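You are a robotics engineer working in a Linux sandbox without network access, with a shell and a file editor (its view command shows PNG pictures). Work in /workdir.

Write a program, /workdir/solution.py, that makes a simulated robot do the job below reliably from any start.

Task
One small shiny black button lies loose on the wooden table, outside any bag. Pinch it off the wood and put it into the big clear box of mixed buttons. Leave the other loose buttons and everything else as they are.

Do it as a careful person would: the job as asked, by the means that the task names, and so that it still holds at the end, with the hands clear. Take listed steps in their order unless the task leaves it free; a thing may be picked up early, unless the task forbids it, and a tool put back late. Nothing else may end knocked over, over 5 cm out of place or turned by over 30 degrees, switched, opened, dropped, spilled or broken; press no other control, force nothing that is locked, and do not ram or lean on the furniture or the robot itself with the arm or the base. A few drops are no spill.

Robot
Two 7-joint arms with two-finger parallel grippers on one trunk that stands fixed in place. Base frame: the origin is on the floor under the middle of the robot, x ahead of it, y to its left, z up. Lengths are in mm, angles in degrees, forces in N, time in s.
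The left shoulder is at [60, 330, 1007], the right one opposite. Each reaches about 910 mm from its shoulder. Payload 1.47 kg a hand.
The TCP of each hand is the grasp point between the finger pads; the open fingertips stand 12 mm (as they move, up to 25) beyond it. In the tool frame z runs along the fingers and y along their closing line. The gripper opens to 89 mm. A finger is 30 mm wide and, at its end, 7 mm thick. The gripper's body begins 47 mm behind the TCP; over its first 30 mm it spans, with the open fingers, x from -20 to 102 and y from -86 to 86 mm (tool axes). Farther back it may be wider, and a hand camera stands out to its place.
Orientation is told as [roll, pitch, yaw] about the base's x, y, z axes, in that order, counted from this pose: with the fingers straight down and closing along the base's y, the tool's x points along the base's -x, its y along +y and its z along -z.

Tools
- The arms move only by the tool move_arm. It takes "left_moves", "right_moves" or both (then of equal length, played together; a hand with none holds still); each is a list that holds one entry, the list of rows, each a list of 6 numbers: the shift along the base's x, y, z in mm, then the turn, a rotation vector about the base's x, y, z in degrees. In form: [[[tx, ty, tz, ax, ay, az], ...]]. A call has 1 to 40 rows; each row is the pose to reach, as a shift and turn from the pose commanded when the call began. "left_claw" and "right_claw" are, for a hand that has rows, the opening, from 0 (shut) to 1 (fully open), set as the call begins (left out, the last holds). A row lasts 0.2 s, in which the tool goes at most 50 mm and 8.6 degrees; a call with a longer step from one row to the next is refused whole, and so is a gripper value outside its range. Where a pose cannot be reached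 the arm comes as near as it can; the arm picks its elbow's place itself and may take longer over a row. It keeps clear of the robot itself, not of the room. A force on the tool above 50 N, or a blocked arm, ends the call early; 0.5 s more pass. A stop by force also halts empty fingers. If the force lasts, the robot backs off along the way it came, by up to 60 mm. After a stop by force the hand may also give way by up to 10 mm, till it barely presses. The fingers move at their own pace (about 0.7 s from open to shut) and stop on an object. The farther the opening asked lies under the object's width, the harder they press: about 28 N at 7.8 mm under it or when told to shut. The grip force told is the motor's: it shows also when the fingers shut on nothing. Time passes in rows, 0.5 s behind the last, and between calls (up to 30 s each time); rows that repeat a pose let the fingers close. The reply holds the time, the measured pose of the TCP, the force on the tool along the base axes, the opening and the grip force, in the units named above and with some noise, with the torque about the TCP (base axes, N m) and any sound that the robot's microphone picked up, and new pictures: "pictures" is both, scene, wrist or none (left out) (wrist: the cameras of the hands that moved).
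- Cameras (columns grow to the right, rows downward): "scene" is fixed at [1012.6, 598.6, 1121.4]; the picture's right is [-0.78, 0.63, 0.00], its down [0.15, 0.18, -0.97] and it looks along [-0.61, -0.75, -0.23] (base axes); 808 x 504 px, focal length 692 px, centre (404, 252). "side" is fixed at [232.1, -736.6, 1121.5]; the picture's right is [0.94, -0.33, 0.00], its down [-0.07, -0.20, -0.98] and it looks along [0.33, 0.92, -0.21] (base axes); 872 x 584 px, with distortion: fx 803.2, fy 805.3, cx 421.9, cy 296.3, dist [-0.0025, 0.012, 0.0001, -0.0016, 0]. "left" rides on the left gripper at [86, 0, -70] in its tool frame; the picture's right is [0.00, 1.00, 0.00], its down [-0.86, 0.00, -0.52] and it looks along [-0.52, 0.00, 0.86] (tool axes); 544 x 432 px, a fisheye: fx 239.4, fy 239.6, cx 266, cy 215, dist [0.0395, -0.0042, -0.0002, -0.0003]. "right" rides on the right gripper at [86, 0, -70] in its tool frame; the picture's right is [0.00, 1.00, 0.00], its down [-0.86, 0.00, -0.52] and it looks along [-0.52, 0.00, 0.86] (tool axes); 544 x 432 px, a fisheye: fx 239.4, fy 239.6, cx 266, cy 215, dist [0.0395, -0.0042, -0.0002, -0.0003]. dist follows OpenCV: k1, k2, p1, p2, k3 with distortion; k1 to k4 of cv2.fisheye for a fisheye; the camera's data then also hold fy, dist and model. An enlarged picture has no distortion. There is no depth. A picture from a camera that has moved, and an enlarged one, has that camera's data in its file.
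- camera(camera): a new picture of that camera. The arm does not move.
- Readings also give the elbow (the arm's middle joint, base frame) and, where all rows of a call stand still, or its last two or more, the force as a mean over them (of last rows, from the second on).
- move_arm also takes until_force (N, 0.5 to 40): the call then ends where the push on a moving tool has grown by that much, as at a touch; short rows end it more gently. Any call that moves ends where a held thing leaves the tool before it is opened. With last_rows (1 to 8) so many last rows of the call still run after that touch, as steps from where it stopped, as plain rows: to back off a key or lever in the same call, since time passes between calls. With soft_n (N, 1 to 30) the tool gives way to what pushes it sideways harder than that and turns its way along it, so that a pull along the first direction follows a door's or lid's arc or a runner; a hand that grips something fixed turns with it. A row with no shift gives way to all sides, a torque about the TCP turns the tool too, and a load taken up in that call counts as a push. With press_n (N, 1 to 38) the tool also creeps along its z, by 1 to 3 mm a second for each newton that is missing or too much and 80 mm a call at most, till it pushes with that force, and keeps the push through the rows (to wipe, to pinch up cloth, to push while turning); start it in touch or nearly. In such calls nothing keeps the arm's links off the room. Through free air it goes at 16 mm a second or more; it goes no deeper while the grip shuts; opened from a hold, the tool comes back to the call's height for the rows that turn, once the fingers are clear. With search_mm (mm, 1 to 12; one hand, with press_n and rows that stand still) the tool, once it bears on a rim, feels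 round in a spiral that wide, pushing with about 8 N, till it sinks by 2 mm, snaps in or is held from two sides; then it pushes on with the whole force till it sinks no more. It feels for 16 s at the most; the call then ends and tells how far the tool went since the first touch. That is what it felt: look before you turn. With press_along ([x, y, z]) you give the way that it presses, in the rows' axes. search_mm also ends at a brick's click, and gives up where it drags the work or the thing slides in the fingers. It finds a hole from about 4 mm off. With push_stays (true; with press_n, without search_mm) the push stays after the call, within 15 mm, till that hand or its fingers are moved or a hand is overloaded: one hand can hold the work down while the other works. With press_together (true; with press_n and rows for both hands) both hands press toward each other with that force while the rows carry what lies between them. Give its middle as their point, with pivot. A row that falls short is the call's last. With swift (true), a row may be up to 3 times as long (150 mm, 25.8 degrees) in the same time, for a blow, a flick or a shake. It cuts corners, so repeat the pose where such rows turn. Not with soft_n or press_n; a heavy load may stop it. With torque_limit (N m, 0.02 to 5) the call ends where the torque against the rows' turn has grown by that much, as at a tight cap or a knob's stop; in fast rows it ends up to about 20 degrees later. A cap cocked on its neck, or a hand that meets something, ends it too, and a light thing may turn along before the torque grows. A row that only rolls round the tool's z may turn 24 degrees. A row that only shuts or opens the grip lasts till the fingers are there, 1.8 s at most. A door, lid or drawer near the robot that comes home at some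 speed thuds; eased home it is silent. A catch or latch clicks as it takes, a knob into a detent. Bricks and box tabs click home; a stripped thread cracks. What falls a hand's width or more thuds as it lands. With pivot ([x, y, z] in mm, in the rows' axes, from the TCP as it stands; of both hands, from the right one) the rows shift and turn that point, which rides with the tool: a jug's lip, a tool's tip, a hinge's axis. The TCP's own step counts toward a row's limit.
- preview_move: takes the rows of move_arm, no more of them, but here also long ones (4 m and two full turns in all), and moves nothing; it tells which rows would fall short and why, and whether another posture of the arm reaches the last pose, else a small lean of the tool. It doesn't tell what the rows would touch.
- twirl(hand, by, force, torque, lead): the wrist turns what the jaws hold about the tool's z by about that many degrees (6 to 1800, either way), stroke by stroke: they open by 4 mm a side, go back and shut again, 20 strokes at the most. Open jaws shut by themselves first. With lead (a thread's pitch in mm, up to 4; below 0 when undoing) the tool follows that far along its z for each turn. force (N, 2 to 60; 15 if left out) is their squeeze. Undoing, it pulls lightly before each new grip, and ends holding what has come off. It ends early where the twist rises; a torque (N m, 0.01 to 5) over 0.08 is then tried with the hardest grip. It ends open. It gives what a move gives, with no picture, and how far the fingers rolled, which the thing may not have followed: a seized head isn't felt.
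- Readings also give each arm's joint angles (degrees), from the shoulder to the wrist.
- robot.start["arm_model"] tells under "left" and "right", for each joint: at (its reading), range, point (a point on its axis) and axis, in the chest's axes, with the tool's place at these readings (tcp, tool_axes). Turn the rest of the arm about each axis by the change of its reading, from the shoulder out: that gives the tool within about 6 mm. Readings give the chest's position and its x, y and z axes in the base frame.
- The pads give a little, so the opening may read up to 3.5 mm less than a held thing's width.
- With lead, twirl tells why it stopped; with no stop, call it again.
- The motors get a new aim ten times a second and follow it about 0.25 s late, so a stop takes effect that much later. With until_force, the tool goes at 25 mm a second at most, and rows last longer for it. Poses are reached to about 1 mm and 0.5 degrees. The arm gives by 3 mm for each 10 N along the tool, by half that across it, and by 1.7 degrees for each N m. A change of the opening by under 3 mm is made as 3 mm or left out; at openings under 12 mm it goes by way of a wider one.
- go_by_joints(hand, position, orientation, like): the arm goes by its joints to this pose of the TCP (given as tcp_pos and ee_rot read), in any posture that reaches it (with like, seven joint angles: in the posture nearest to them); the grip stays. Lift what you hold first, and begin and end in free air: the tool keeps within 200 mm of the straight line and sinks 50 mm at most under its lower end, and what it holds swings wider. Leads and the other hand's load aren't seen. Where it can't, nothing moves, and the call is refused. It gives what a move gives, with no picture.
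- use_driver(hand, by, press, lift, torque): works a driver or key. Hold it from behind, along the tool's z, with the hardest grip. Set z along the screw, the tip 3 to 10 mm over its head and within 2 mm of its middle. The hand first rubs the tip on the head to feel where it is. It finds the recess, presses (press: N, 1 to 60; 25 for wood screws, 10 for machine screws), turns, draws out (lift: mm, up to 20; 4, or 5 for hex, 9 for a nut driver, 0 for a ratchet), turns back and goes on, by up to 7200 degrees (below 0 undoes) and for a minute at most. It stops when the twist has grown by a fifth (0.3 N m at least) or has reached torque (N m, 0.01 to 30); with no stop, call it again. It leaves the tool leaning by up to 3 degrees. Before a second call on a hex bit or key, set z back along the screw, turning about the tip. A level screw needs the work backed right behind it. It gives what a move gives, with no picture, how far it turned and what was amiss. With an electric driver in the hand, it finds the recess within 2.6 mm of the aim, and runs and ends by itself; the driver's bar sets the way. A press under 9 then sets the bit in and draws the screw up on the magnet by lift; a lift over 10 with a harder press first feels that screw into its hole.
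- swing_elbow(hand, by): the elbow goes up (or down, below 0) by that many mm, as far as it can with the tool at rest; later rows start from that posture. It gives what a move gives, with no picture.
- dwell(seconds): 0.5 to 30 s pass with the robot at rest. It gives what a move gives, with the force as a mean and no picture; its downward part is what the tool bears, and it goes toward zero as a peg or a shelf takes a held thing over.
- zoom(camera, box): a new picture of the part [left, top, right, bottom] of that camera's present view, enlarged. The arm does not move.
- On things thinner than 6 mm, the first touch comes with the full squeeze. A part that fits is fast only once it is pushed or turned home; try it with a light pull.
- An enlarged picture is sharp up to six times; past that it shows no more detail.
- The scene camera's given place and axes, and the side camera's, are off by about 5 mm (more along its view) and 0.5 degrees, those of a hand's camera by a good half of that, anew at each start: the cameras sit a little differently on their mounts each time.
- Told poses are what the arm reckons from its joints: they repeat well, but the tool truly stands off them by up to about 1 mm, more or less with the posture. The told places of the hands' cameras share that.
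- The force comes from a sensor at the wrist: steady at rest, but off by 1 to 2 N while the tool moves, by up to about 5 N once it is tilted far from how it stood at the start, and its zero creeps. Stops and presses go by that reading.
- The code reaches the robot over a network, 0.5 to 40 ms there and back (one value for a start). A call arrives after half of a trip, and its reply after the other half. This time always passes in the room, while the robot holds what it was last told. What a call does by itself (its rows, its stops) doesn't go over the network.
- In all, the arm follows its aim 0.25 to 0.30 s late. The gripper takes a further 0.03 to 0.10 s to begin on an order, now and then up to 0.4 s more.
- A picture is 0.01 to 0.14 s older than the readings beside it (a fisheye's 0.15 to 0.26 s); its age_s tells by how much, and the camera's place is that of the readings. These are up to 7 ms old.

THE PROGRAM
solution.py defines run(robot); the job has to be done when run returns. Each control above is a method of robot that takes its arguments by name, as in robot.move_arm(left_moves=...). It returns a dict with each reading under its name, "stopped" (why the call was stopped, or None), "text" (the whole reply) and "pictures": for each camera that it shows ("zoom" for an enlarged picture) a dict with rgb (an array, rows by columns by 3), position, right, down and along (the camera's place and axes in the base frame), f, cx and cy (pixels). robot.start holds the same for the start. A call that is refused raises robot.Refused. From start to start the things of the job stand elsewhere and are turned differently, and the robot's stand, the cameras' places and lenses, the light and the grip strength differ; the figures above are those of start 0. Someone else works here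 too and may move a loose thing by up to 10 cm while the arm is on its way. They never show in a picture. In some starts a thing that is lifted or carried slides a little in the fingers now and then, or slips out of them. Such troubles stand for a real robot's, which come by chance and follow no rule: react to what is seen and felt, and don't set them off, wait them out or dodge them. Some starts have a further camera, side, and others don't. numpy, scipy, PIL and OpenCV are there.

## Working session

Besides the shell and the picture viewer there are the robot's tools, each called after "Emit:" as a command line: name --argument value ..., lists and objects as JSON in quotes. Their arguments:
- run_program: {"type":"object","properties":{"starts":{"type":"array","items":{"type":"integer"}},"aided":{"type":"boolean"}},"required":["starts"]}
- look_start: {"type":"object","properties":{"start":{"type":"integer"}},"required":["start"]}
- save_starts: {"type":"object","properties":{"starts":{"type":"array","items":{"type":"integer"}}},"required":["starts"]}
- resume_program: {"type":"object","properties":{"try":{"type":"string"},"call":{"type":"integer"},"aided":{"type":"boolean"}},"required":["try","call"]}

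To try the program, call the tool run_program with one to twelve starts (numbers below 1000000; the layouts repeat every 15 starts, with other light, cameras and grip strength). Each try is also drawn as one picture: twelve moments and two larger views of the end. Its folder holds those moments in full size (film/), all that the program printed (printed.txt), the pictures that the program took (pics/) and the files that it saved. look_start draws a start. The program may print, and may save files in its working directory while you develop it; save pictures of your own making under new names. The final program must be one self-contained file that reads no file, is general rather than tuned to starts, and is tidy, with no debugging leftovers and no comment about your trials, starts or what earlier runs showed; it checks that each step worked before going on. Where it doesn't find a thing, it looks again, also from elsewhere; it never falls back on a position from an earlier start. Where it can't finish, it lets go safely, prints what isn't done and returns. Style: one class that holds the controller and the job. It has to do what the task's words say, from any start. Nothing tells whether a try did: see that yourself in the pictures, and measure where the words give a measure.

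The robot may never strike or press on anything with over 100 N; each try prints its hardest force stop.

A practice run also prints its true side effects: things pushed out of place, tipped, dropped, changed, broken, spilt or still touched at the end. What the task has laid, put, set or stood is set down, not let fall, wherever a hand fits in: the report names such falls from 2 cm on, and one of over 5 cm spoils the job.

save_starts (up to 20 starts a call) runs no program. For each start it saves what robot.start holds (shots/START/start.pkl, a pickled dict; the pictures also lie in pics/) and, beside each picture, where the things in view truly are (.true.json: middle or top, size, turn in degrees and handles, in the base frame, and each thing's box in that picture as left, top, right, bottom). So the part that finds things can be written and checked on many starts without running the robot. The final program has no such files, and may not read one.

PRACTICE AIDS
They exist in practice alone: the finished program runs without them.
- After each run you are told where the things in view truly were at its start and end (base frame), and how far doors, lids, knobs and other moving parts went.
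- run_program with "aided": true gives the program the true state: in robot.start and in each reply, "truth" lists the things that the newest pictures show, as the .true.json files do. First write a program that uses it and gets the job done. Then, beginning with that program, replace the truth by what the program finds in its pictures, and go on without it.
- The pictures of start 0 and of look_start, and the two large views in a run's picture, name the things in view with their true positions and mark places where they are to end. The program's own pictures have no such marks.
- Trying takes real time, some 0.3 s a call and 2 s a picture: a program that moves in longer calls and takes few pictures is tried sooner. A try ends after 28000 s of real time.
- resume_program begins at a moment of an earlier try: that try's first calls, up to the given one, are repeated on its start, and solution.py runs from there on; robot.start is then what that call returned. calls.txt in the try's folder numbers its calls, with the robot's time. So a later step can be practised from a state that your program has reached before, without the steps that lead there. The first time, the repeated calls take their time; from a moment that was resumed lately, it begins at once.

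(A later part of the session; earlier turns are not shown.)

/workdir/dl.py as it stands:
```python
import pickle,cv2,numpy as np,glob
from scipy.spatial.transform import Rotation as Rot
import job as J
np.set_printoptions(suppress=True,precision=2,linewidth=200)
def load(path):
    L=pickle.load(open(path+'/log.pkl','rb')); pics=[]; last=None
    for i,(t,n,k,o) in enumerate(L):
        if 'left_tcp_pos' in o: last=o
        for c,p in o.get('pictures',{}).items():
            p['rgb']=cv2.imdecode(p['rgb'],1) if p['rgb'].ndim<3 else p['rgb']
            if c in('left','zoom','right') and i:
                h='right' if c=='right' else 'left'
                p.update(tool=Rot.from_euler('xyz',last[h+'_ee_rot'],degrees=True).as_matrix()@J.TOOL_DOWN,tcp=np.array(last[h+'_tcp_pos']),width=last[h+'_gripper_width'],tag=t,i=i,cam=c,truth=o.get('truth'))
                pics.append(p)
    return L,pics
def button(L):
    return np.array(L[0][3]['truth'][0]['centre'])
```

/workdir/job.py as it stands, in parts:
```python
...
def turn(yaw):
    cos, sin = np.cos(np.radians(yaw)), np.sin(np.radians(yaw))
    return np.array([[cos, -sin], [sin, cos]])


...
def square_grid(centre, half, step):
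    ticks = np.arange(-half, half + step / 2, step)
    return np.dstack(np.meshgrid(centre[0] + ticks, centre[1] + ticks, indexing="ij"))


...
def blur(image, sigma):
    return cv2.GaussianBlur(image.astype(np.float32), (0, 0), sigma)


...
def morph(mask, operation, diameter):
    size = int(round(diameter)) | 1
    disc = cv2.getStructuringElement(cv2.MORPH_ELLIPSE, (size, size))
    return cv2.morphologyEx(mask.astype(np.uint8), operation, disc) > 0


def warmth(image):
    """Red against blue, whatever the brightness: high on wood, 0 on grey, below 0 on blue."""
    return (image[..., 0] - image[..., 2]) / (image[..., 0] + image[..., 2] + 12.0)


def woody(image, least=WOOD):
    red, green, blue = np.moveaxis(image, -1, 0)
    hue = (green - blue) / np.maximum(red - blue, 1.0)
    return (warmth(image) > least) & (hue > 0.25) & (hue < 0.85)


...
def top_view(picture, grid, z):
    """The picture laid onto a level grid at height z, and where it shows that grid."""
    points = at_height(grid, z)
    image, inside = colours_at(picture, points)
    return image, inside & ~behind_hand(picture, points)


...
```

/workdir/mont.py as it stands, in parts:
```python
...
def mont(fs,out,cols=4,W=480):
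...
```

```bash
cd /workdir && for r in 012_start11 012_start16 012_start18; do echo == $r; grep -v "search/scan/enlarge\|dwell\|best_button None" runs/$r/log.txt | cut -c1-215 | head -70; done
```

```text
== 012_start11
1 get_ready move_arm  3.5  [420.3, 194.4, 1083.3] 0.0 [0.1, 0.0, 0.1] 88.8 0.1 
2 get_ready go_by_joints  5.9  [560.2, 179.9, 1039.8] 45.1 [0.1, -0.1, 0.4] 88.8 0.1 
3 survey/look_from/travel move_arm 3 7.2  [680.2, 159.6, 1039.8] 45.0 [0.5, 0.1, -0.2] 23.6 0.0 
5 survey/look_from/look camera  None       [([455.0, 189.0, 741.0], 0)]
6 survey/look_from/travel move_arm 3 9.6  [559.9, 180.2, 1039.6] 45.0 [0.2, 0.2, 0.5] 23.6 0.1 
8 survey/look_from/look camera  None       [([455.0, 189.0, 741.0], 0)]
   >> table_height 741.0 
10 survey/look camera  None       [([455.0, 189.0, 741.0], 0)]
   >> fit_box (np.float32(0.52250946), array([722., -65.]), -44) 
   >> fit_box (np.float32(0.5509506), array([722., -65.]), -44) 
   >> fit_box (np.float32(0.7856035), array([722., -68.]), -44) 
12 search/look camera  None       [([455.0, 189.0, 741.0], 0)]
   >> best_button {'place': array([542.4,  23.3]), 'width': np.float64(6.475644567328034), 'axis': array([-0.7,  0.7]), 'on_wood': np.float64(0.6248746238716149)} 
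14 w/pinch/travel move_arm 5 21.5  [603.1, 85.0, 870.7] 44.9 [0.1, -0.1, 0.1] 23.6 0.1 
16 w/pinch/look camera  None       [([455.0, 189.0, 741.0], 0)]
17 w/pinch/enlarge zoom  None       [([455.0, 189.0, 741.0], 0)]
   >> pinch False h=104 w=23.6 out=61 heap=56.0
18 let_go/stay move_arm 3 24.6  [603.0, 83.8, 869.7] 44.9 [-0.1, 0.1, 0.1] 23.6 0.1 
20 search/look camera  None       [([455.0, 189.0, 741.0], 0)]
28 search/look_from/travel move_arm 5 27.6  [679.8, 160.2, 1040.6] 44.9 [0.4, 0.0, -0.4] 23.6 0.1 
30 search/look_from/look camera  None       [([455.0, 189.0, 741.0], 0)]
39 search/look_from/travel move_arm 3 30.8  [560.0, 179.6, 1040.5] 44.9 [0.0, 0.0, 0.3] 23.6 0.0 
41 search/look_from/look camera  None       [([455.0, 189.0, 741.0], 0)]
50 search/look_from/travel move_arm 5 34.8  [700.0, 330.7, 1040.0] 45.0 [0.1, -0.2, -0.2] 23.6 0.1 
52 search/look_from/look camera  None       [([455.0, 189.0, 741.0], 0)]
   >> best_button {'place': array([457.7, 193.4]), 'width': np.float64(8.390981578942633), 'axis': array([-0.9, -0.5]), 'on_wood': np.float64(1.0)} 
56 w/pinch/travel move_arm 6 37.9  [518.9, 253.9, 869.9] 45.1 [0.0, 0.0, -0.1] 23.6 0.0 
58 w/pinch/look camera  None       [([455.0, 189.0, 741.0], 0)]
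59 w/pinch/enlarge zoom  None       [([455.0, 189.0, 741.0], 0)]
   >> best_button {'place': array([454.2, 192.3]), 'width': np.float64(10.118141631020437), 'axis': array([-0.8,  0.5]), 'on_wood': np.float64(1.0)} 
   >> plan_pinch (45, 0) 
60 w/pinch/straddle/travel move_arm 2 40.3  [454.5, 192.5, 869.5] 45.1 [0.1, -0.2, 0.0] 23.6 0.1 
61 w/pinch/straddle/feel_down move_arm 31 46.5 stopped in row 28 (left hand): the force on the tool changed by as much as  [454.2, 192.0, 765.4] 45.1 [-0.3, 0.1, 0.6] 23.6 0.7 
63 w/pinch/straddle/look camera  None       [([455.0, 189.0, 741.0], 0)]
64 w/pinch/straddle/enlarge zoom  None       [([455.0, 189.0, 741.0], 0)]
   >> between_jaws [ 2.2 -3. ] 
65 w/pinch/straddle/travel move_arm 2 48.6  [455.2, 188.4, 781.8] 45.1 [-0.1, 0.1, 0.1] 23.6 0.1 
66 w/pinch/straddle/feel_down move_arm 9 50.3 stopped in row 6 (left hand): the force on the tool changed by as much as w [455.0, 188.0, 765.5] 45.1 [-0.1, 0.0, 1.0] 23.6 0.2 
68 w/pinch/straddle/look camera  None       [([455.0, 189.0, 741.0], 0)]
69 w/pinch/straddle/enlarge zoom  None       [([455.0, 189.0, 741.0], 0)]
   >> between_jaws [-0.2  0.8] 
70 w/pinch/stay move_arm 1 52.2  [455.0, 188.0, 765.4] 45.1 [-0.7, 0.2, 2.9] 24.0 0.5 
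71 w/pinch/stay move_arm 4 54.0  [455.2, 187.9, 765.4] 44.6 [-0.6, -0.1, 2.8] 12.0 27.5 
   >> pinch True h=-0 w=12.0 out=239 heap=56.0
73 w/carry/follow_box/look camera  None       [([456.0, 188.0, 741.0], 0)]
   >> fit_box (np.float32(0.7831094), array([722., -68.]), -44) 
   >> route [[455.0, 188.0, 776.0], [473.0, 171.0, 776.0], [489.0, 155.0, 776.0], [505.0, 139.0, 776.0], [520.0, 124.0, 776.0], [537.0, 107.0, 776.0], [554.0, 92.0, 776.0], [569.0, 77.0, 808.0], [587.0, 59.0, 836.0]
74 w/carry move_arm 14 59.7  [669.7, -18.5, 852.9] 45.1 [0.0, 0.0, 0.4] 12.0 28.2 
76 w/carry/follow_box/look camera  None       [([669.0, -19.0, 829.0], 0)]
   >> fit_box (np.float32(0.648294), array([722., -68.]), -42) 
   >> carry True h=87 w=12.0 out=-59 heap=56.0
77 w/set_down/feel_down move_arm 9 64.3  [669.5, -19.0, 817.8] 45.1 [0.1, -0.1, 0.8] 12.0 28.3 
78 w/set_down/stay move_arm 5 66.1  [669.5, -19.0, 817.4] 45.1 [-0.1, 0.2, 0.5] 19.6 0.1 
79 w/set_down/rise move_arm 9 68.5  [669.9, -18.8, 843.8] 45.1 [0.1, 0.0, 0.1] 19.6 0.1 
   >> set_down True h=78 w=19.6 out=-59 heap=56.0
81 w/table_is_clear/look_from/rise move_arm 1 80.5  [669.5, -19.0, 867.9] 45.1 [-0.2, 0.0, 0.0] 19.6 0.2 
82 w/table_is_clear/look_from/travel move_arm 7 83.3  [560.2, 179.9, 1039.6] 45.0 [-0.2, -0.1, 0.1] 23.6 0.1 
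84 w/table_is_clear/look_from/look camera  None       [([688.0, -17.0, 754.0], 79)]
85 w/table_is_clear/scan/enlarge zoom  None       [([688.0, -17.0, 754.0], 79)]
   >> best_button {'place': array([543.1,  22.6]), 'width': np.float64(6.475644567328035), 'axis': array([-0.7,  0.7]), 'on_wood': np.float64(0.6198595787362087)} 
   >> table_is_clear False h=274 w=23.6 out=158 heap=56.0
86 let_go/stay move_arm 3 86.4  [559.9, 179.7, 1040.6] 45.0 [-0.1, -0.1, 0.2] 23.6 0.1 
88 search/look camera  None       [([689.0, -18.0, 751.0], 161)]
   >> best_button {'place': array([543.4,  22.5]), 'width': np.float64(6.475644567328047), 'axis': array([-0.7,  0.7]), 'on_wood': np.float64(0.6178535606820461)} 
90 w/pinch/travel move_arm 5 89.3  [604.7, 83.4, 868.4] 44.9 [-0.3, 0.0, -0.1] 23.6 0.0 
92 w/pinch/look camera  None       [([689.0, -18.0, 751.0], 158)]
93 w/pinch/enlarge zoom  None       [([689.0, -18.0, 751.0], 158)]
   >> pinch False h=103 w=23.6 out=59 heap=56.0
94 let_go/stay move_arm 3 91.6  [604.7, 83.4, 868.5] 44.9 [-0.3, -0.1, 0.1] 23.6 0.1 
96 search/look camera  None       [([689.0, -18.0, 751.0], 158)]
== 012_start16
1 get_ready move_arm  3.5  [353.5, 170.4, 1123.0] 0.0 [0.2, -0.1, 0.3] 88.8 0.0 
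2 get_ready go_by_joints  5.0  [560.1, 180.0, 1039.7] 45.2 [-0.1, -0.3, 0.2] 88.8 0.1 
3 survey/look_from/travel move_arm 3 6.2  [680.2, 160.4, 1041.3] 44.9 [-0.4, -0.5, 0.7] 23.7 0.1 
5 survey/look_from/look camera  None       [([395.0, 206.0, 741.0], 0)]
6 survey/look_from/travel move_arm 3 8.5  [559.9, 179.8, 1039.9] 44.9 [-0.6, -0.1, 0.1] 23.7 0.1 
8 survey/look_from/look camera  None       [([395.0, 206.0, 741.0], 0)]
   >> table_height 738.0 
10 survey/look camera  None       [([395.0, 206.0, 741.0], 0)]
   >> fit_box (np.float32(0.33941197), array([704., -26.]), -54) 
   >> fit_box (np.float32(0.623267), array([653., -68.]), -44) 
   >> fit_box (np.float32(0.79547447), array([647., -71.]), -44) 
12 search/look camera  None       [([395.0, 206.0, 741.0], 0)]
   >> best_button {'place': array([400.6, 206.1]), 'width': np.float64(5.249405334978312), 'axis': array([-0.,  1.]), 'on_wood': np.float64(1.0)} 
14 w/pinch/travel move_arm 5 19.5  [461.9, 267.0, 866.5] 44.8 [0.1, 0.2, 0.3] 23.7 0.0 
16 w/pinch/look camera  None       [([395.0, 206.0, 741.0], 0)]
17 w/pinch/enlarge zoom  None       [([395.0, 206.0, 741.0], 0)]
   >> best_button {'place': array([397.6, 206.2]), 'width': np.float64(10.466709277180357), 'axis': array([0.6, 0.8]), 'on_wood': np.float64(1.0)} 
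   >> plan_pinch (45, 0) 
18 w/pinch/straddle/travel move_arm 2 21.7  [397.1, 206.1, 866.5] 45.1 [0.0, -0.1, 0.4] 23.7 0.1 
19 w/pinch/straddle/feel_down move_arm 31 27.7 stopped in row 27 (left hand): the force on the tool changed by as much as  [397.8, 206.5, 765.0] 45.1 [-0.3, -0.1, 1.0] 23.7 0.0 
21 w/pinch/straddle/look camera  None       [([395.0, 206.0, 741.0], 0)]
22 w/pinch/straddle/enlarge zoom  None       [([395.0, 206.0, 741.0], 0)]
   >> between_jaws [2.5 1. ] 
23 w/pinch/straddle/travel move_arm 2 29.7  [395.2, 205.2, 781.2] 45.1 [0.1, -0.2, 0.1] 23.7 0.1 
24 w/pinch/straddle/feel_down move_arm 10 31.5 stopped in row 6 (left hand): the force on the tool changed by as much as w [395.4, 205.1, 765.2] 45.1 [-0.1, -0.3, 1.1] 23.7 0.1 
26 w/pinch/straddle/look camera  None       [([395.0, 206.0, 741.0], 0)]
27 w/pinch/straddle/enlarge zoom  None       [([395.0, 206.0, 741.0], 0)]
   >> between_jaws [-0.2  0.5] 
28 w/pinch/stay move_arm 1 33.3  [395.5, 205.0, 765.2] 45.1 [-0.6, -0.3, 2.8] 24.1 0.1 
29 w/pinch/stay move_arm 4 34.8  [395.1, 204.7, 765.6] 45.1 [0.5, 0.3, 3.0] 11.8 27.9 
   >> pinch True h=0 w=11.8 out=242 heap=52.0
31 w/carry/follow_box/look camera  None       [([395.0, 205.0, 741.0], 0)]
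   >> fit_box (np.float32(0.81580645), array([647., -74.]), -44) 
   >> route [[395.0, 205.0, 775.0], [410.0, 187.0, 775.0], [424.0, 169.0, 775.0], [440.0, 150.0, 775.0], [455.0, 132.0, 775.0], [470.0, 114.0, 775.0], [484.0, 98.0, 775.0], [499.0, 81.0, 808.0], [516.0, 63.0, 836.0]
32 w/carry move_arm 14 40.5  [601.9, -14.8, 852.8] 45.1 [-0.1, -0.5, 0.6] 11.8 27.6 
34 w/carry/follow_box/look camera  None       [([601.0, -15.0, 829.0], 0)]
   >> fit_box (np.float32(0.6993021), array([647., -74.]), -44) 
   >> carry True h=87 w=11.8 out=-59 heap=52.0
35 w/set_down/feel_down move_arm 10 45.4 stopped in row 10 (left hand): the force on the tool changed by as much as  [601.9, -14.6, 815.6] 44.6 [-0.1, 0.0, 0.6] 11.8 28.3 
36 w/set_down/stay move_arm 5 47.2  [601.9, -14.6, 815.8] 44.6 [-0.2, 0.0, 0.4] 20.0 0.0 
37 w/set_down/rise move_arm 10 49.7  [602.1, -15.0, 843.7] 45.1 [-0.7, -0.1, -0.2] 20.0 0.0 
   >> set_down True h=78 w=20.0 out=-60 heap=52.0
39 w/table_is_clear/look_from/rise move_arm 1 61.1  [602.0, -14.9, 869.4] 45.1 [0.0, 0.1, 0.7] 20.0 0.0 
40 w/table_is_clear/look_from/travel move_arm 6 63.6  [560.7, 179.5, 1038.2] 45.0 [-0.3, -0.2, 0.1] 24.1 0.0 
42 w/table_is_clear/look_from/look camera  None       [([605.0, -18.0, 780.0], 34)]
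43 w/table_is_clear/scan/enlarge zoom  None       [([605.0, -18.0, 780.0], 34)]
   >> best_button {'place': array([474.7,  21.6]), 'width': np.float64(6.745570478025854), 'axis': array([-0.7,  0.7]), 'on_wood': np.float64(0.6229348882410107)} 
   >> table_is_clear False h=273 w=24.1 out=105 heap=52.0
44 let_go/stay move_arm 3 66.7  [560.0, 180.2, 1038.3] 45.1 [-0.2, -0.1, 0.0] 24.1 0.0 
46 search/look camera  None       [([605.0, -18.0, 780.0], 33)]
55 search/look_from/travel move_arm 3 70.0  [680.1, 159.9, 1041.8] 45.1 [0.2, -0.4, 0.2] 24.1 0.0 
57 search/look_from/look camera  None       [([605.0, -18.0, 780.0], 33)]
66 search/look_from/travel move_arm 3 72.7  [559.4, 181.2, 1039.8] 44.7 [-0.2, 0.2, 0.1] 24.1 0.0 
68 search/look_from/look camera  None       [([605.0, -18.0, 780.0], 33)]
77 search/look_from/travel move_arm 5 76.9  [700.6, 329.1, 1038.9] 45.0 [-0.1, 0.0, 0.2] 24.1 0.2 
79 search/look_from/look camera  None       [([605.0, -18.0, 780.0], 33)]
88 search/look_from/travel move_arm 3 80.3  [600.8, 389.9, 1039.3] 45.0 [-0.3, 0.1, 0.0] 24.1 0.1 
90 search/look_from/look camera  None       [([605.0, -18.0, 780.0], 33)]
99 search/look_from/travel move_arm 6 84.6  [400.0, 300.2, 1039.9] 89.9 [-0.2, -0.1, 0.3] 24.1 0.1 
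101 search/look_from/look camera  None       [([605.0, -18.0, 780.0], 33)]
109 search/look_from/travel move_arm 3 87.3  [399.6, 179.9, 1040.9] 90.0 [-0.3, 0.5, -0.1] 24.1 0.1 
111 search/look_from/look camera  None       [([605.0, -18.0, 780.0], 33)]
118 search/look_from/travel move_arm 11 92.6  [620.0, -0.2, 1038.9] 10.0 [-0.2, -0.1, 0.5] 24.1 0.1 
120 search/look_from/look camera  None       [([605.0, -18.0, 780.0], 33)]
128 search/look_from/travel move_arm 3 95.3  [500.2, 0.4, 1040.1] 10.1 [-0.5, -0.2, 0.9] 24.1 0.1 
130 search/look_from/look camera  None       [([605.0, -18.0, 780.0], 33)]
137 back_out/let_go/stay move_arm 3 98.2  [500.1, 0.3, 1039.7] 10.1 [-0.3, -0.5, 0.2] 24.1 0.1 
== 012_start18
1 get_ready move_arm  3.7  [417.7, 199.3, 1039.3] 0.0 [0.0, 0.1, 0.1] 88.9 0.0 
2 get_ready go_by_joints  6.1  [560.7, 180.0, 1040.0] 44.8 [0.2, -0.1, -0.2] 88.9 0.1 
3 survey/look_from/travel move_arm 3 7.2  [679.2, 160.1, 1041.4] 45.0 [-0.6, 0.0, 0.7] 23.4 0.0 
5 survey/look_from/look camera  None       [([439.0, 176.0, 741.0], 0)]
6 survey/look_from/travel move_arm 3 10.2  [560.9, 179.8, 1040.1] 45.1 [-0.1, 0.2, 0.1] 23.4 0.0 
8 survey/look_from/look camera  None       [([439.0, 176.0, 741.0], 0)]
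   >> table_height 747.0 
10 survey/look camera  None       [([439.0, 176.0, 741.0], 0)]
   >> fit_box (np.float32(0.52033085), array([683., -29.]), -44) 
   >> fit_box (np.float32(0.7253366), array([680., -29.]), -44) 
   >> fit_box (np.float32(0.70898914), array([683., -41.]), -44) 
12 search/look camera  None       [([439.0, 176.0, 741.0], 0)]
21 search/look_from/travel move_arm 3 21.3  [680.2, 160.0, 1041.6] 45.0 [0.4, -0.3, 0.8] 23.4 0.0 
23 search/look_from/look camera  None       [([439.0, 176.0, 741.0], 0)]
32 search/look_from/travel move_arm 3 24.1  [559.8, 180.6, 1039.1] 45.1 [-0.4, 0.2, 0.0] 23.4 0.0 
34 search/look_from/look camera  None       [([439.0, 176.0, 741.0], 0)]
43 search/look_from/travel move_arm 5 28.3  [698.9, 329.3, 1041.1] 45.0 [-0.2, -0.2, 0.0] 23.4 0.0 
45 search/look_from/look camera  None       [([439.0, 176.0, 741.0], 0)]
54 search/look_from/travel move_arm 3 31.3  [599.8, 389.7, 1039.7] 45.1 [0.3, -0.4, 0.2] 23.4 0.2 
56 search/look_from/look camera  None       [([439.0, 176.0, 741.0], 0)]
65 search/look_from/travel move_arm 6 35.8  [400.6, 300.4, 1040.1] 90.1 [-0.1, 0.0, 0.0] 23.4 0.1 
67 search/look_from/look camera  None       [([439.0, 176.0, 741.0], 0)]
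   >> best_button {'place': array([435.8, 179. ]), 'width': np.float64(9.43106185056847), 'axis': array([-0.6,  0.8]), 'on_wood': np.float64(1.0)} 
69 w/pinch/travel move_arm 4 38.2  [435.6, 265.1, 875.4] 90.1 [-0.2, 0.3, 0.4] 23.4 0.1 
71 w/pinch/look camera  None       [([439.0, 176.0, 741.0], 0)]
72 w/pinch/enlarge zoom  None       [([439.0, 176.0, 741.0], 0)]
   >> best_button {'place': array([436.9, 177.8]), 'width': np.float64(9.942327110814912), 'axis': array([0., 1.]), 'on_wood': np.float64(1.0)} 
   >> plan_pinch (45, 0) 
73 w/pinch/straddle/travel move_arm 6 41.2  [437.4, 177.6, 875.2] 44.9 [-0.1, -0.2, 0.0] 23.4 0.1 
74 w/pinch/straddle/feel_down move_arm 31 47.7 stopped in row 30 (left hand): the force on the tool changed by as much as  [437.8, 177.7, 765.1] 45.0 [-0.3, 0.0, 0.9] 23.4 0.1 
76 w/pinch/straddle/look camera  None       [([439.0, 176.0, 741.0], 0)]
77 w/pinch/straddle/enlarge zoom  None       [([439.0, 176.0, 741.0], 0)]
   >> between_jaws [ 0. -2.] 
78 w/pinch/stay move_arm 1 49.5  [437.8, 177.6, 765.1] 45.0 [-0.8, 0.4, 2.6] 23.4 0.0 
79 w/pinch/stay move_arm 4 51.3  [438.0, 177.5, 765.1] 45.0 [-0.7, 0.2, 2.9] 11.9 19.3 
   >> pinch True h=0 w=11.9 out=187 heap=52.0
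81 w/carry/follow_box/look camera  None       [([438.0, 177.0, 741.0], 1)]
   >> fit_box (np.float32(0.76020384), array([686., -35.]), -44) 
   >> route [[438.0, 178.0, 775.0], [458.0, 164.0, 775.0], [479.0, 149.0, 775.0], [499.0, 134.0, 775.0], [518.0, 119.0, 808.0], [538.0, 102.0, 815.0], [556.0, 86.0, 853.0], [573.0, 70.0, 853.0], [590.0, 52.0, 853.0]
82 w/carry move_arm 12 56.5  [622.5, 13.8, 851.3] 45.0 [0.3, 0.0, -0.2] 11.9 19.7 
84 w/carry/follow_box/look camera  None       [([622.0, 14.0, 828.0], 1)]
   >> fit_box (np.float32(0.6674106), array([686., -35.]), -44) 
   >> carry True h=86 w=11.9 out=-59 heap=52.0
85 w/set_down/feel_down move_arm 10 61.7 stopped in row 10 (left hand): the force on the tool changed by as much as  [622.3, 14.0, 813.6] 45.0 [0.0, 0.0, 0.9] 11.9 19.8 
86 w/set_down/stay move_arm 5 64.2  [621.5, 14.0, 813.0] 45.0 [0.1, 0.1, 1.3] 19.6 0.1 
87 w/set_down/rise move_arm 11 67.0  [621.4, 14.2, 842.8] 45.0 [-0.2, -0.1, -0.2] 19.6 0.1 
   >> set_down True h=78 w=19.6 out=-59 heap=52.0
89 w/table_is_clear/look_from/rise move_arm 1 78.4  [621.6, 14.6, 868.4] 45.0 [-0.2, 0.1, 0.0] 19.6 0.1 
90 w/table_is_clear/look_from/travel move_arm 6 80.2  [559.8, 179.6, 1040.0] 45.0 [-0.2, 0.2, 0.2] 23.4 0.0 
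92 w/table_is_clear/look_from/look camera  None       [([623.0, 15.0, 784.0], 45)]
93 w/table_is_clear/scan/enlarge zoom  None       [([623.0, 15.0, 784.0], 45)]
94 w/table_is_clear/scan/enlarge zoom  None       [([623.0, 15.0, 784.0], 45)]
95 w/table_is_clear/scan/enlarge zoom  None       [([623.0, 15.0, 784.0], 45)]
96 w/table_is_clear/scan/enlarge zoom  None       [([623.0, 15.0, 784.0], 45)]
97 w/table_is_clear/scan/enlarge zoom  None       [([623.0, 15.0, 784.0], 45)]
98 w/table_is_clear/scan/enlarge zoom  None       [([623.0, 15.0, 784.0], 45)]
99 w/table_is_clear/scan/enlarge zoom  None       [([623.0, 15.0, 784.0], 45)]
100 w/table_is_clear/scan/enlarge zoom  None       [([623.0, 15.0, 784.0], 45)]
   >> table_is_clear True h=275 w=23.4 out=100 heap=52.0
```

```bash
cd /workdir && cat > t10.py <<'E'
from dl import *; from mont import mont
import sys
ims=[]
def crop(p,c,h=25):
    g=J.square_grid(c,h,.25); im,seen=J.top_view(p,g,743)
    return im.astype(np.uint8)[::-1,::-1,::-1].copy(),seen
for r,pts in (('012_start11',[(543,23),(455,189)]),('012_start16',[(475,22)]),('012_start18',[(439,176)])):
    L,P=load('runs/'+r)
    for c in pts:
        n=0
        for p in P:
            if p['cam']!='zoom': continue
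            im,seen=crop(p,c)
            if seen.mean()>.95:
                cv2.putText(im,f"{r[4:]} {p['i']}",(3,14),0,.5,(0,255,255),1); ims.append(im); n+=1
                if n>=8: break
        while len(ims)%8: ims.append(ims[0]*0)
mont(ims,'v/m.png',8,200)
E
python t10.py
```

```text
(no output)
```

View /workdir/v/m.png

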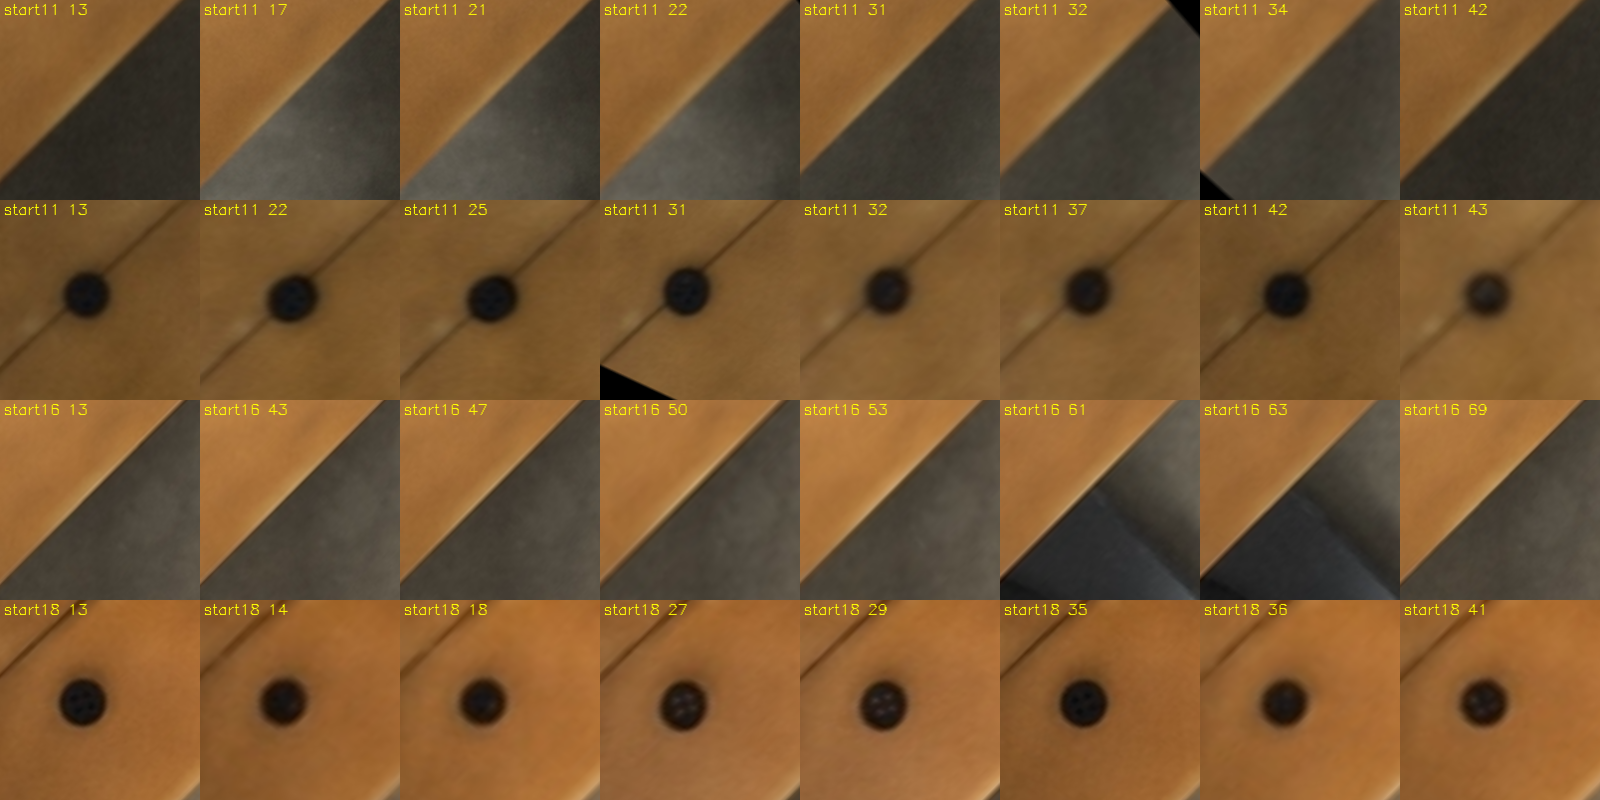

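```bash
cd /workdir && cat > t11.py <<'E'
from dl import *
import sys,pickle
from scipy import ndimage
from multiprocessing import Pool
def blobs(p,centre,half,z):
    step=.4
    grid=J.square_grid(centre,half,step)
    image,seen=J.top_view(p,grid,z+3); image=J.blur(image,1.0)
    red=image[...,0]
    ground=cv2.morphologyEx(red,cv2.MORPH_CLOSE,np.ones((int(22/step),)*2,np.uint8))
    black=seen&(red<0.62*ground)
    black=J.morph(J.morph(black,cv2.MORPH_CLOSE,2/step),cv2.MORPH_OPEN,2.4/step)
    labels=ndimage.label(black)[0]; pad=int(9/step); out=[]
    for label,b in enumerate(ndimage.find_objects(labels),1):
        if min(x.start for x in b)<pad or max(x.stop for x in b)>len(grid)-pad: continue
        w=tuple(slice(x.start-pad,x.stop+pad) for x in b)
        spot,patch=labels[w]==label,image[w]; pts=grid[w][spot]
        if not 20<len(pts)*step**2<300: continue
        sp,ax=np.linalg.eigh(np.cov(pts.T)); width,length=4*np.sqrt(np.abs(sp))
        d=ndimage.distance_transform_edt(~spot)*step; ring=(d>2.5)&(d<7)
        if seen[w][ring].mean()<.9 or J.woody(patch,J.FILM)[ring].mean()<.5 or not 8<length<24: continue
        din=ndimage.distance_transform_edt(spot); core=din>.5*din.max()
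        c=np.median(patch[core],axis=0); g=np.median(patch[ring],axis=0)
        out.append(dict(place=pts.mean(0),width=width,length=length,core=c,ring=g,film=J.woody(patch,J.FILM)[ring].mean(),wood=J.woody(patch)[ring].mean(),fill=len(pts)*step**2/(np.pi/4*width*length),
          crop=J.top_view(p,J.square_grid(pts.mean(0),20,.4),z+3)[0].astype(np.uint8)))
    return out
def f(r):
    try: L,P=load(r)
    except Exception as e: return []
    res=[]
    box=np.array([t for t in L[0][3]['truth'] if t['name']=='button box'][0]['centre'])
    for p in P:
        if p['cam']!='zoom' or 'straddle' in p['tag'] or 'watch' in p['tag']: continue
        a=np.array(p['along']); c=(np.array(p['position'])+a*(740-p['position'][2])/a[2])[:2]
        half=min(150,.45*(p['position'][2]-740))+10
        tb=[t for t in p['truth'] or [] if t['name']=='small button' and t.get('yaw')!=79.0 and t['centre'][2]<750]
        tb=np.array(tb[0]['centre'][:2]) if tb else None
        for b in blobs(p,c,half,740):
            b.update(run=r[5:],i=p['i'],true=tb is not None and np.linalg.norm(b['place']-tb)<9,rel=(b['place']-box[:2])@J.turn(-44),dist=np.linalg.norm(np.array([*b['place'],740])-p['position']))
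            res.append(b)
    return res
if __name__=='__main__':
    R=[r for r in sorted(glob.glob('runs/*')) if r[5:8]>='007']
    with Pool(4) as P: res=sum(P.map(f,R),[])
    pickle.dump(res,open('blobs.pkl','wb')); print(len(res),sum(b['true'] for b in res))
E
nproc; time python t11.py
cat > t12.py <<'E'
from dl import *; from mont import mont
B=pickle.load(open('blobs.pkl','rb'))
def ft(b): return [b['length'],b['width'],b['core'][0]/b['ring'][0],b['core'].max()/b['ring'].mean(),J.warmth(b['core']),J.warmth(b['core'])/J.warmth(b['ring']),b['wood'],b['film'],b['fill']]
T=np.array([ft(b) for b in B if b['true']]); print('len wid red max warm relwarm wood film fill'); print(np.percentile(T,[0,5,25,50,75,95,100],axis=0))
F=[b for b in B if not b['true']]
cl={}
for b in F:
    for k in cl:
        if np.linalg.norm(np.array(k)-b['rel'])<12: cl[k].append(b); break
    else: cl[tuple(b['rel'].round())]=[b]
ims=[]
for n,(k,v) in enumerate(sorted(cl.items(),key=lambda kv:-len(kv[1]))):
    X=np.array([ft(b) for b in v]); print(n,np.array(k),len(v),X.min(0),X.max(0))
    im=v[0]['crop'][::-1,::-1,::-1].copy(); cv2.putText(im,str(n),(2,12),0,.4,(0,255,255),1); ims.append(im)
mont(ims,'v/m.png',10,150)
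E
python t12.py | cut -c1-200
```

```text
2
151 1
len wid red max warm relwarm wood film fill
[[ 8.3   4.04  0.61  0.89 -0.05 -0.17  0.71  0.75  0.96]
 [ 8.3   4.04  0.61  0.89 -0.05 -0.17  0.71  0.75  0.96]
 [ 8.3   4.04  0.61  0.89 -0.05 -0.17  0.71  0.75  0.96]
 [ 8.3   4.04  0.61  0.89 -0.05 -0.17  0.71  0.75  0.96]
 [ 8.3   4.04  0.61  0.89 -0.05 -0.17  0.71  0.75  0.96]
 [ 8.3   4.04  0.61  0.89 -0.05 -0.17  0.71  0.75  0.96]
 [ 8.3   4.04  0.61  0.89 -0.05 -0.17  0.71  0.75  0.96]]
0 [-99. 177.] 13 [8.27 4.3  0.67 0.76 0.18 1.03 0.   0.5  0.75] [19.22  8.61  0.95  1.2   0.29  2.25  0.2   0.85  0.98]
1 [-139.  185.] 11 [8.62 3.52 0.67 0.76 0.22 0.91 0.   0.52 0.61] [21.35 17.23  0.97  1.25  0.46  3.16  0.46  0.76  0.97]
2 [-320.   58.] 7 [8.09 3.45 0.61 0.83 0.38 0.98 0.47 0.56 0.86] [23.15  6.01  0.68  0.94  0.43  1.22  0.58  0.87  0.99]
3 [-220.  304.] 7 [8.93 3.72 0.55 0.65 0.21 0.69 0.42 0.53 0.86] [11.98  5.26  0.61  0.8   0.32  1.83  0.5   0.57  0.96]
4 [-134.  205.] 6 [8.48 3.77 0.94 1.12 0.13 0.73 0.03 0.59 0.8 ] [12.66  7.91  0.98  1.26  0.3   1.12  0.49  0.88  0.91]
5 [-112.  181.] 6 [9.85 4.09 0.7  0.79 0.21 1.   0.   0.51 0.75] [23.37 10.97  0.98  1.2   0.28  2.32  0.19  0.66  0.98]
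6 [-110.  124.] 5 [10.83  4.98  0.96  1.2   0.22  0.95  0.12  0.77  0.92] [18.01  5.91  0.97  1.21  0.23  0.98  0.32  0.85  0.98]
7 [-300.   83.] 5 [9.85 3.09 0.6  0.92 0.37 0.91 0.55 0.66 0.95] [23.09  5.1   0.69  0.98  0.57  1.14  0.6   1.    0.96]
8 [-150.    9.] 4 [8.02 3.07 0.44 0.68 0.13 0.41 0.07 0.59 0.73] [20.67  6.81  0.69  0.89  0.55  0.99  0.71  0.79  0.97]
9 [-22. -16.] 4 [8.59 5.52 0.41 0.45 0.12 0.94 0.05 0.53 0.85] [23.12  7.94  0.42  0.46  0.16  1.23  0.07  0.65  0.94]
10 [-116.   -4.] 3 [8.69 3.73 0.72 1.04 0.5  1.19 0.54 0.58 0.94] [14.56  4.29  0.72  1.07  0.55  1.24  0.56  0.6   0.97]
11 [-203.  327.] 3 [12.96  5.83  0.62  0.73  0.22  1.31  0.36  0.52  0.62] [23.26  6.3   0.66  0.81  0.33  1.75  0.44  0.53  0.79]
12 [-393.  341.] 3 [9.69 2.82 0.66 0.91 0.3  0.84 0.52 0.61 0.93] [18.69  7.07  0.72  0.97  0.4   0.99  0.57  0.62  0.97]
13 [-377.  342.] 3 [8.8  3.3  0.69 0.94 0.3  0.86 0.53 0.62 0.96] [19.43  3.59  0.76  1.05  0.48  1.25  0.91  0.96  0.97]
14 [-543.   68.] 3 [9.74 2.82 0.47 0.67 0.54 1.25 1.   1.   0.96] [13.59  2.97  0.49  0.71  0.64  1.51  1.    1.    0.97]
15 [-541.   24.] 3 [14.94  2.79  0.47  0.68  0.55  1.29  1.    1.    0.92] [19.18  3.15  0.48  0.69  0.64  1.53  1.    1.    0.96]
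16 [-145.  104.] 3 [ 8.55  5.26  0.58  1.23 -0.23 -0.66  0.62  0.69  0.93] [11.32  6.35  0.63  1.32 -0.17 -0.49  0.73  0.8   0.96]
17 [-122.  192.] 3 [9.88 5.06 0.92 1.05 0.24 1.04 0.   0.52 0.83] [16.18  6.86  0.97  1.23  0.28  1.75  0.38  0.76  0.98]
18 [-183.  198.] 2 [8.44 4.96 0.93 1.1  0.12 0.75 0.01 0.55 0.89] [12.81  8.82  0.94  1.11  0.2   1.19  0.16  0.81  0.95]
19 [ 44. 112.] 2 [18.47  3.05  0.59  0.74  0.24  0.95  0.37  0.52  0.94] [19.97  3.09  0.61  0.77  0.25  1.    0.44  0.52  0.95]
20 [-144.  197.] 2 [8.53 6.23 0.93 1.15 0.22 0.97 0.   0.61 0.91] [10.58  6.63  0.94  1.24  0.28  1.05  0.47  0.82  0.93]
21 [-310.   71.] 2 [21.81  4.21  0.62  0.9   0.38  0.94  0.55  0.65  0.96] [22.6   4.51  0.67  0.95  0.45  1.03  0.58  0.86  0.97]
22 [-205.  315.] 2 [9.05 4.32 0.63 0.76 0.22 1.69 0.06 0.52 0.9 ] [12.88  5.46  0.73  0.81  0.31  1.85  0.45  0.56  0.9 ]
23 [-90. 169.] 2 [9.7  6.53 0.9  1.06 0.18 1.27 0.   0.54 0.85] [15.18 10.08  0.96  1.11  0.26  1.65  0.01  0.72  0.98]
24 [-113.  -47.] 2 [10.27  3.18  0.7   0.94  0.4   1.2   0.56  0.61  0.94] [11.22  3.27  0.7   0.96  0.43  1.21  0.6   0.64  0.97]
25 [-539.  387.] 2 [13.19  2.96  0.63  0.93  0.75  1.64  1.    1.    0.97] [17.28  3.07  0.64  0.94  0.75  1.66  1.    1.    0.97]
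26 [-171.  141.] 2 [10.38  3.73  0.97  1.16  0.17  0.94  0.    0.74  0.9 ] [11.5   6.09  0.98  1.17  0.18  0.98  0.    0.8   0.94]
27 [-150.  177.] 1 [8.42 5.44 0.96 1.22 0.26 1.04 0.13 0.87 0.89] [8.42 5.44 0.96 1.22 0.26 1.04 0.13 0.87 0.89]
28 [-118.  165.] 1 [8.14 4.01 0.95 1.15 0.16 0.9  0.02 0.61 0.96] [8.14 4.01 0.95 1.15 0.16 0.9  0.02 0.61 0.96]
29 [-183.  283.] 1 [18.45  5.14  0.94  1.16  0.17  0.81  0.07  0.81  0.94] [18.45  5.14  0.94  1.16  0.17  0.81  0.07  0.81  0.94]
30 [-173.  296.] 1 [19.1  10.25  0.96  1.18  0.36  1.7   0.47  0.72  0.81] [19.1  10.25  0.96  1.18  0.36  1.7   0.47  0.72  0.81]
31 [-165.  284.] 1 [10.46  4.27  0.93  1.11  0.18  1.08  0.03  0.61  0.94] [10.46  4.27  0.93  1.11  0.18  1.08  0.03  0.61  0.94]
32 [-178.  319.] 1 [14.4   6.77  0.98  1.36  0.37  1.04  0.79  0.92  0.79] [14.4   6.77  0.98  1.36  0.37  1.04  0.79  0.92  0.79]
33 [-63. 138.] 1 [10.12  3.79  0.77  1.07  0.27  0.81  0.53  0.96  0.88] [10.12  3.79  0.77  1.07  0.27  0.81  0.53  0.96  0.88]
34 [-79. -69.] 1 [10.52  5.51  0.36  0.9  -0.3  -0.85  0.47  0.51  0.9 ] [10.52  5.51  0.36  0.9  -0.3  -0.85  0.47  0.51  0.9 ]
35 [-31. -24.] 1 [16.75  7.49  0.57  0.63  0.14  1.13  0.09  0.59  0.76] [16.75  7.49  0.57  0.63  0.14  1.13  0.09  0.59  0.76]
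36 [-156.  271.] 1 [23.58  5.34  0.93  1.09  0.2   1.21  0.    0.56  0.89] [23.58  5.34  0.93  1.09  0.2   1.21  0.    0.56  0.89]
37 [-95. 150.] 1 [21.49  4.29  0.98  1.19  0.24  1.19  0.04  0.62  0.95] [21.49  4.29  0.98  1.19  0.24  1.19  0.04  0.62  0.95]
38 [-160.   30.] 1 [11.18  4.1   0.65  0.81  0.07  0.32  0.14  0.56  0.91] [11.18  4.1   0.65  0.81  0.07  0.32  0.14  0.56  0.91]
39 [-158.   46.] 1 [16.91  4.47  0.48  0.75  0.52  0.91  0.69  0.71  0.73] [16.91  4.47  0.48  0.75  0.52  0.91  0.69  0.71  0.73]
40 [-149.   75.] 1 [16.98  4.62  0.48  0.76  0.5   0.88  0.7   0.74  0.73] [16.98  4.62  0.48  0.76  0.5   0.88  0.7   0.74  0.73]
41 [-63.  13.] 1 [16.78  4.01  0.59  0.65  0.17  1.46  0.01  0.59  0.81] [16.78  4.01  0.59  0.65  0.17  1.46  0.01  0.59  0.81]
42 [-90. -27.] 1 [15.42  7.52  0.64  0.72  0.15  0.96  0.14  0.67  0.87] [15.42  7.52  0.64  0.72  0.15  0.96  0.14  0.67  0.87]
43 [ 14. 112.] 1 [15.56  3.44  0.72  0.97  0.33  0.94  0.5   0.53  0.96] [15.56  3.44  0.72  0.97  0.33  0.94  0.5   0.53  0.96]
44 [-401.   -5.] 1 [13.58 11.91  0.13  0.24 -0.09 -0.2   1.    1.    1.  ] [13.58 11.91  0.13  0.24 -0.09 -0.2   1.    1.    1.  ]
45 [-338.   48.] 1 [21.09  8.32  0.89  1.24  0.49  1.29  0.54  0.68  0.82] [21.09  8.32  0.89  1.24  0.49  1.29  0.54  0.68  0.82]
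46 [-426.   48.] 1 [8.58 3.63 0.86 1.22 0.41 1.02 0.81 0.98 0.96] [8.58 3.63 0.86 1.22 0.41 1.02 0.81 0.98 0.96]
47 [-537.  317.] 1 [13.81  3.18  0.57  0.8   0.55  1.32  1.    1.    0.98] [13.81  3.18  0.57  0.8   0.55  1.32  1.    1.    0.98]
48 [-536.  351.] 1 [12.34  3.03  0.59  0.82  0.51  1.3   1.    1.    0.95] [12.34  3.03  0.59  0.82  0.51  1.3   1.    1.    0.95]
49 [-385.   61.] 1 [9.2  3.03 0.9  1.3  0.41 0.98 0.57 0.62 0.97] [9.2  3.03 0.9  1.3  0.41 0.98 0.57 0.62 0.97]
50 [-545.  -34.] 1 [10.    2.89  0.54  0.75  0.52  1.36  0.99  1.    0.97] [10.    2.89  0.54  0.75  0.52  1.36  0.99  1.    0.97]
51 [-401.   63.] 1 [20.66  3.82  0.81  1.17  0.45  1.04  0.5   0.53  0.92] [20.66  3.82  0.81  1.17  0.45  1.04  0.5   0.53  0.92]
52 [ -2. 258.] 1 [8.45 5.08 0.67 0.84 0.07 0.27 0.39 0.5  0.97] [8.45 5.08 0.67 0.84 0.07 0.27 0.39 0.5  0.97]
53 [-533.  442.] 1 [8.51 3.07 0.51 0.71 0.68 1.72 1.   1.   0.98] [8.51 3.07 0.51 0.71 0.68 1.72 1.   1.   0.98]
54 [-540.   46.] 1 [9.68 2.85 0.46 0.66 0.56 1.32 1.   1.   0.97] [9.68 2.85 0.46 0.66 0.56 1.32 1.   1.   0.97]
55 [-539.  178.] 1 [20.75  2.89  0.45  0.65  0.61  1.44  1.    1.    0.97] [20.75  2.89  0.45  0.65  0.61  1.44  1.    1.    0.97]
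56 [-538.  201.] 1 [10.53  2.96  0.49  0.7   0.58  1.37  1.    1.    0.98] [10.53  2.96  0.49  0.7   0.58  1.37  1.    1.    0.98]
57 [55. 22.] 1 [23.35 13.56  0.13  0.3  -0.22 -0.53  0.39  0.5   0.74] [23.35 13.56  0.13  0.3  -0.22 -0.53  0.39  0.5   0.74]
58 [ 27. 157.] 1 [8.97 4.84 0.44 0.63 0.63 1.08 0.96 0.97 0.91] [8.97 4.84 0.44 0.63 0.63 1.08 0.96 0.97 0.91]
59 [ 48. 146.] 1 [18.38  5.62  0.51  0.69  0.31  0.68  0.63  0.79  0.78] [18.38  5.62  0.51  0.69  0.31  0.68  0.63  0.79  0.78]
60 [-105.  -62.] 1 [10.66  8.06  0.29  1.53 -0.56 -1.81  0.12  0.52  0.97] [10.66  8.06  0.29  1.53 -0.56 -1.81  0.12  0.52  0.97]
61 [66. 34.] 1 [16.02  9.19  0.05  0.24 -0.48 -2.35  0.38  0.57  0.9 ] [16.02  9.19  0.05  0.24 -0.48 -2.35  0.38  0.57  0.9 ]
62 [-172.  165.] 1 [9.25 4.29 0.88 1.05 0.23 1.36 0.   0.58 0.91] [9.25 4.29 0.88 1.05 0.23 1.36 0.   0.58 0.91]
63 [-31. 182.] 1 [9.52 6.14 0.66 0.73 0.16 1.44 0.   0.51 0.84] [9.52 6.14 0.66 0.73 0.16 1.44 0.   0.51 0.84]
64 [-209.  338.] 1 [9.15 3.85 0.64 0.84 0.36 1.24 0.49 0.61 0.92] [9.15 3.85 0.64 0.84 0.36 1.24 0.49 0.61 0.92]
65 [-539.  407.] 1 [8.47 3.25 0.6  0.89 0.74 1.66 1.   1.   0.98] [8.47 3.25 0.6  0.89 0.74 1.66 1.   1.   0.98]
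66 [-252.  110.] 1 [21.21  3.41  0.54  0.74  0.47  1.32  1.    1.    0.97] [21.21  3.41  0.54  0.74  0.47  1.32  1.    1.    0.97]
real	0m12.397s
user	0m20.580s
sys	0m2.653s
```

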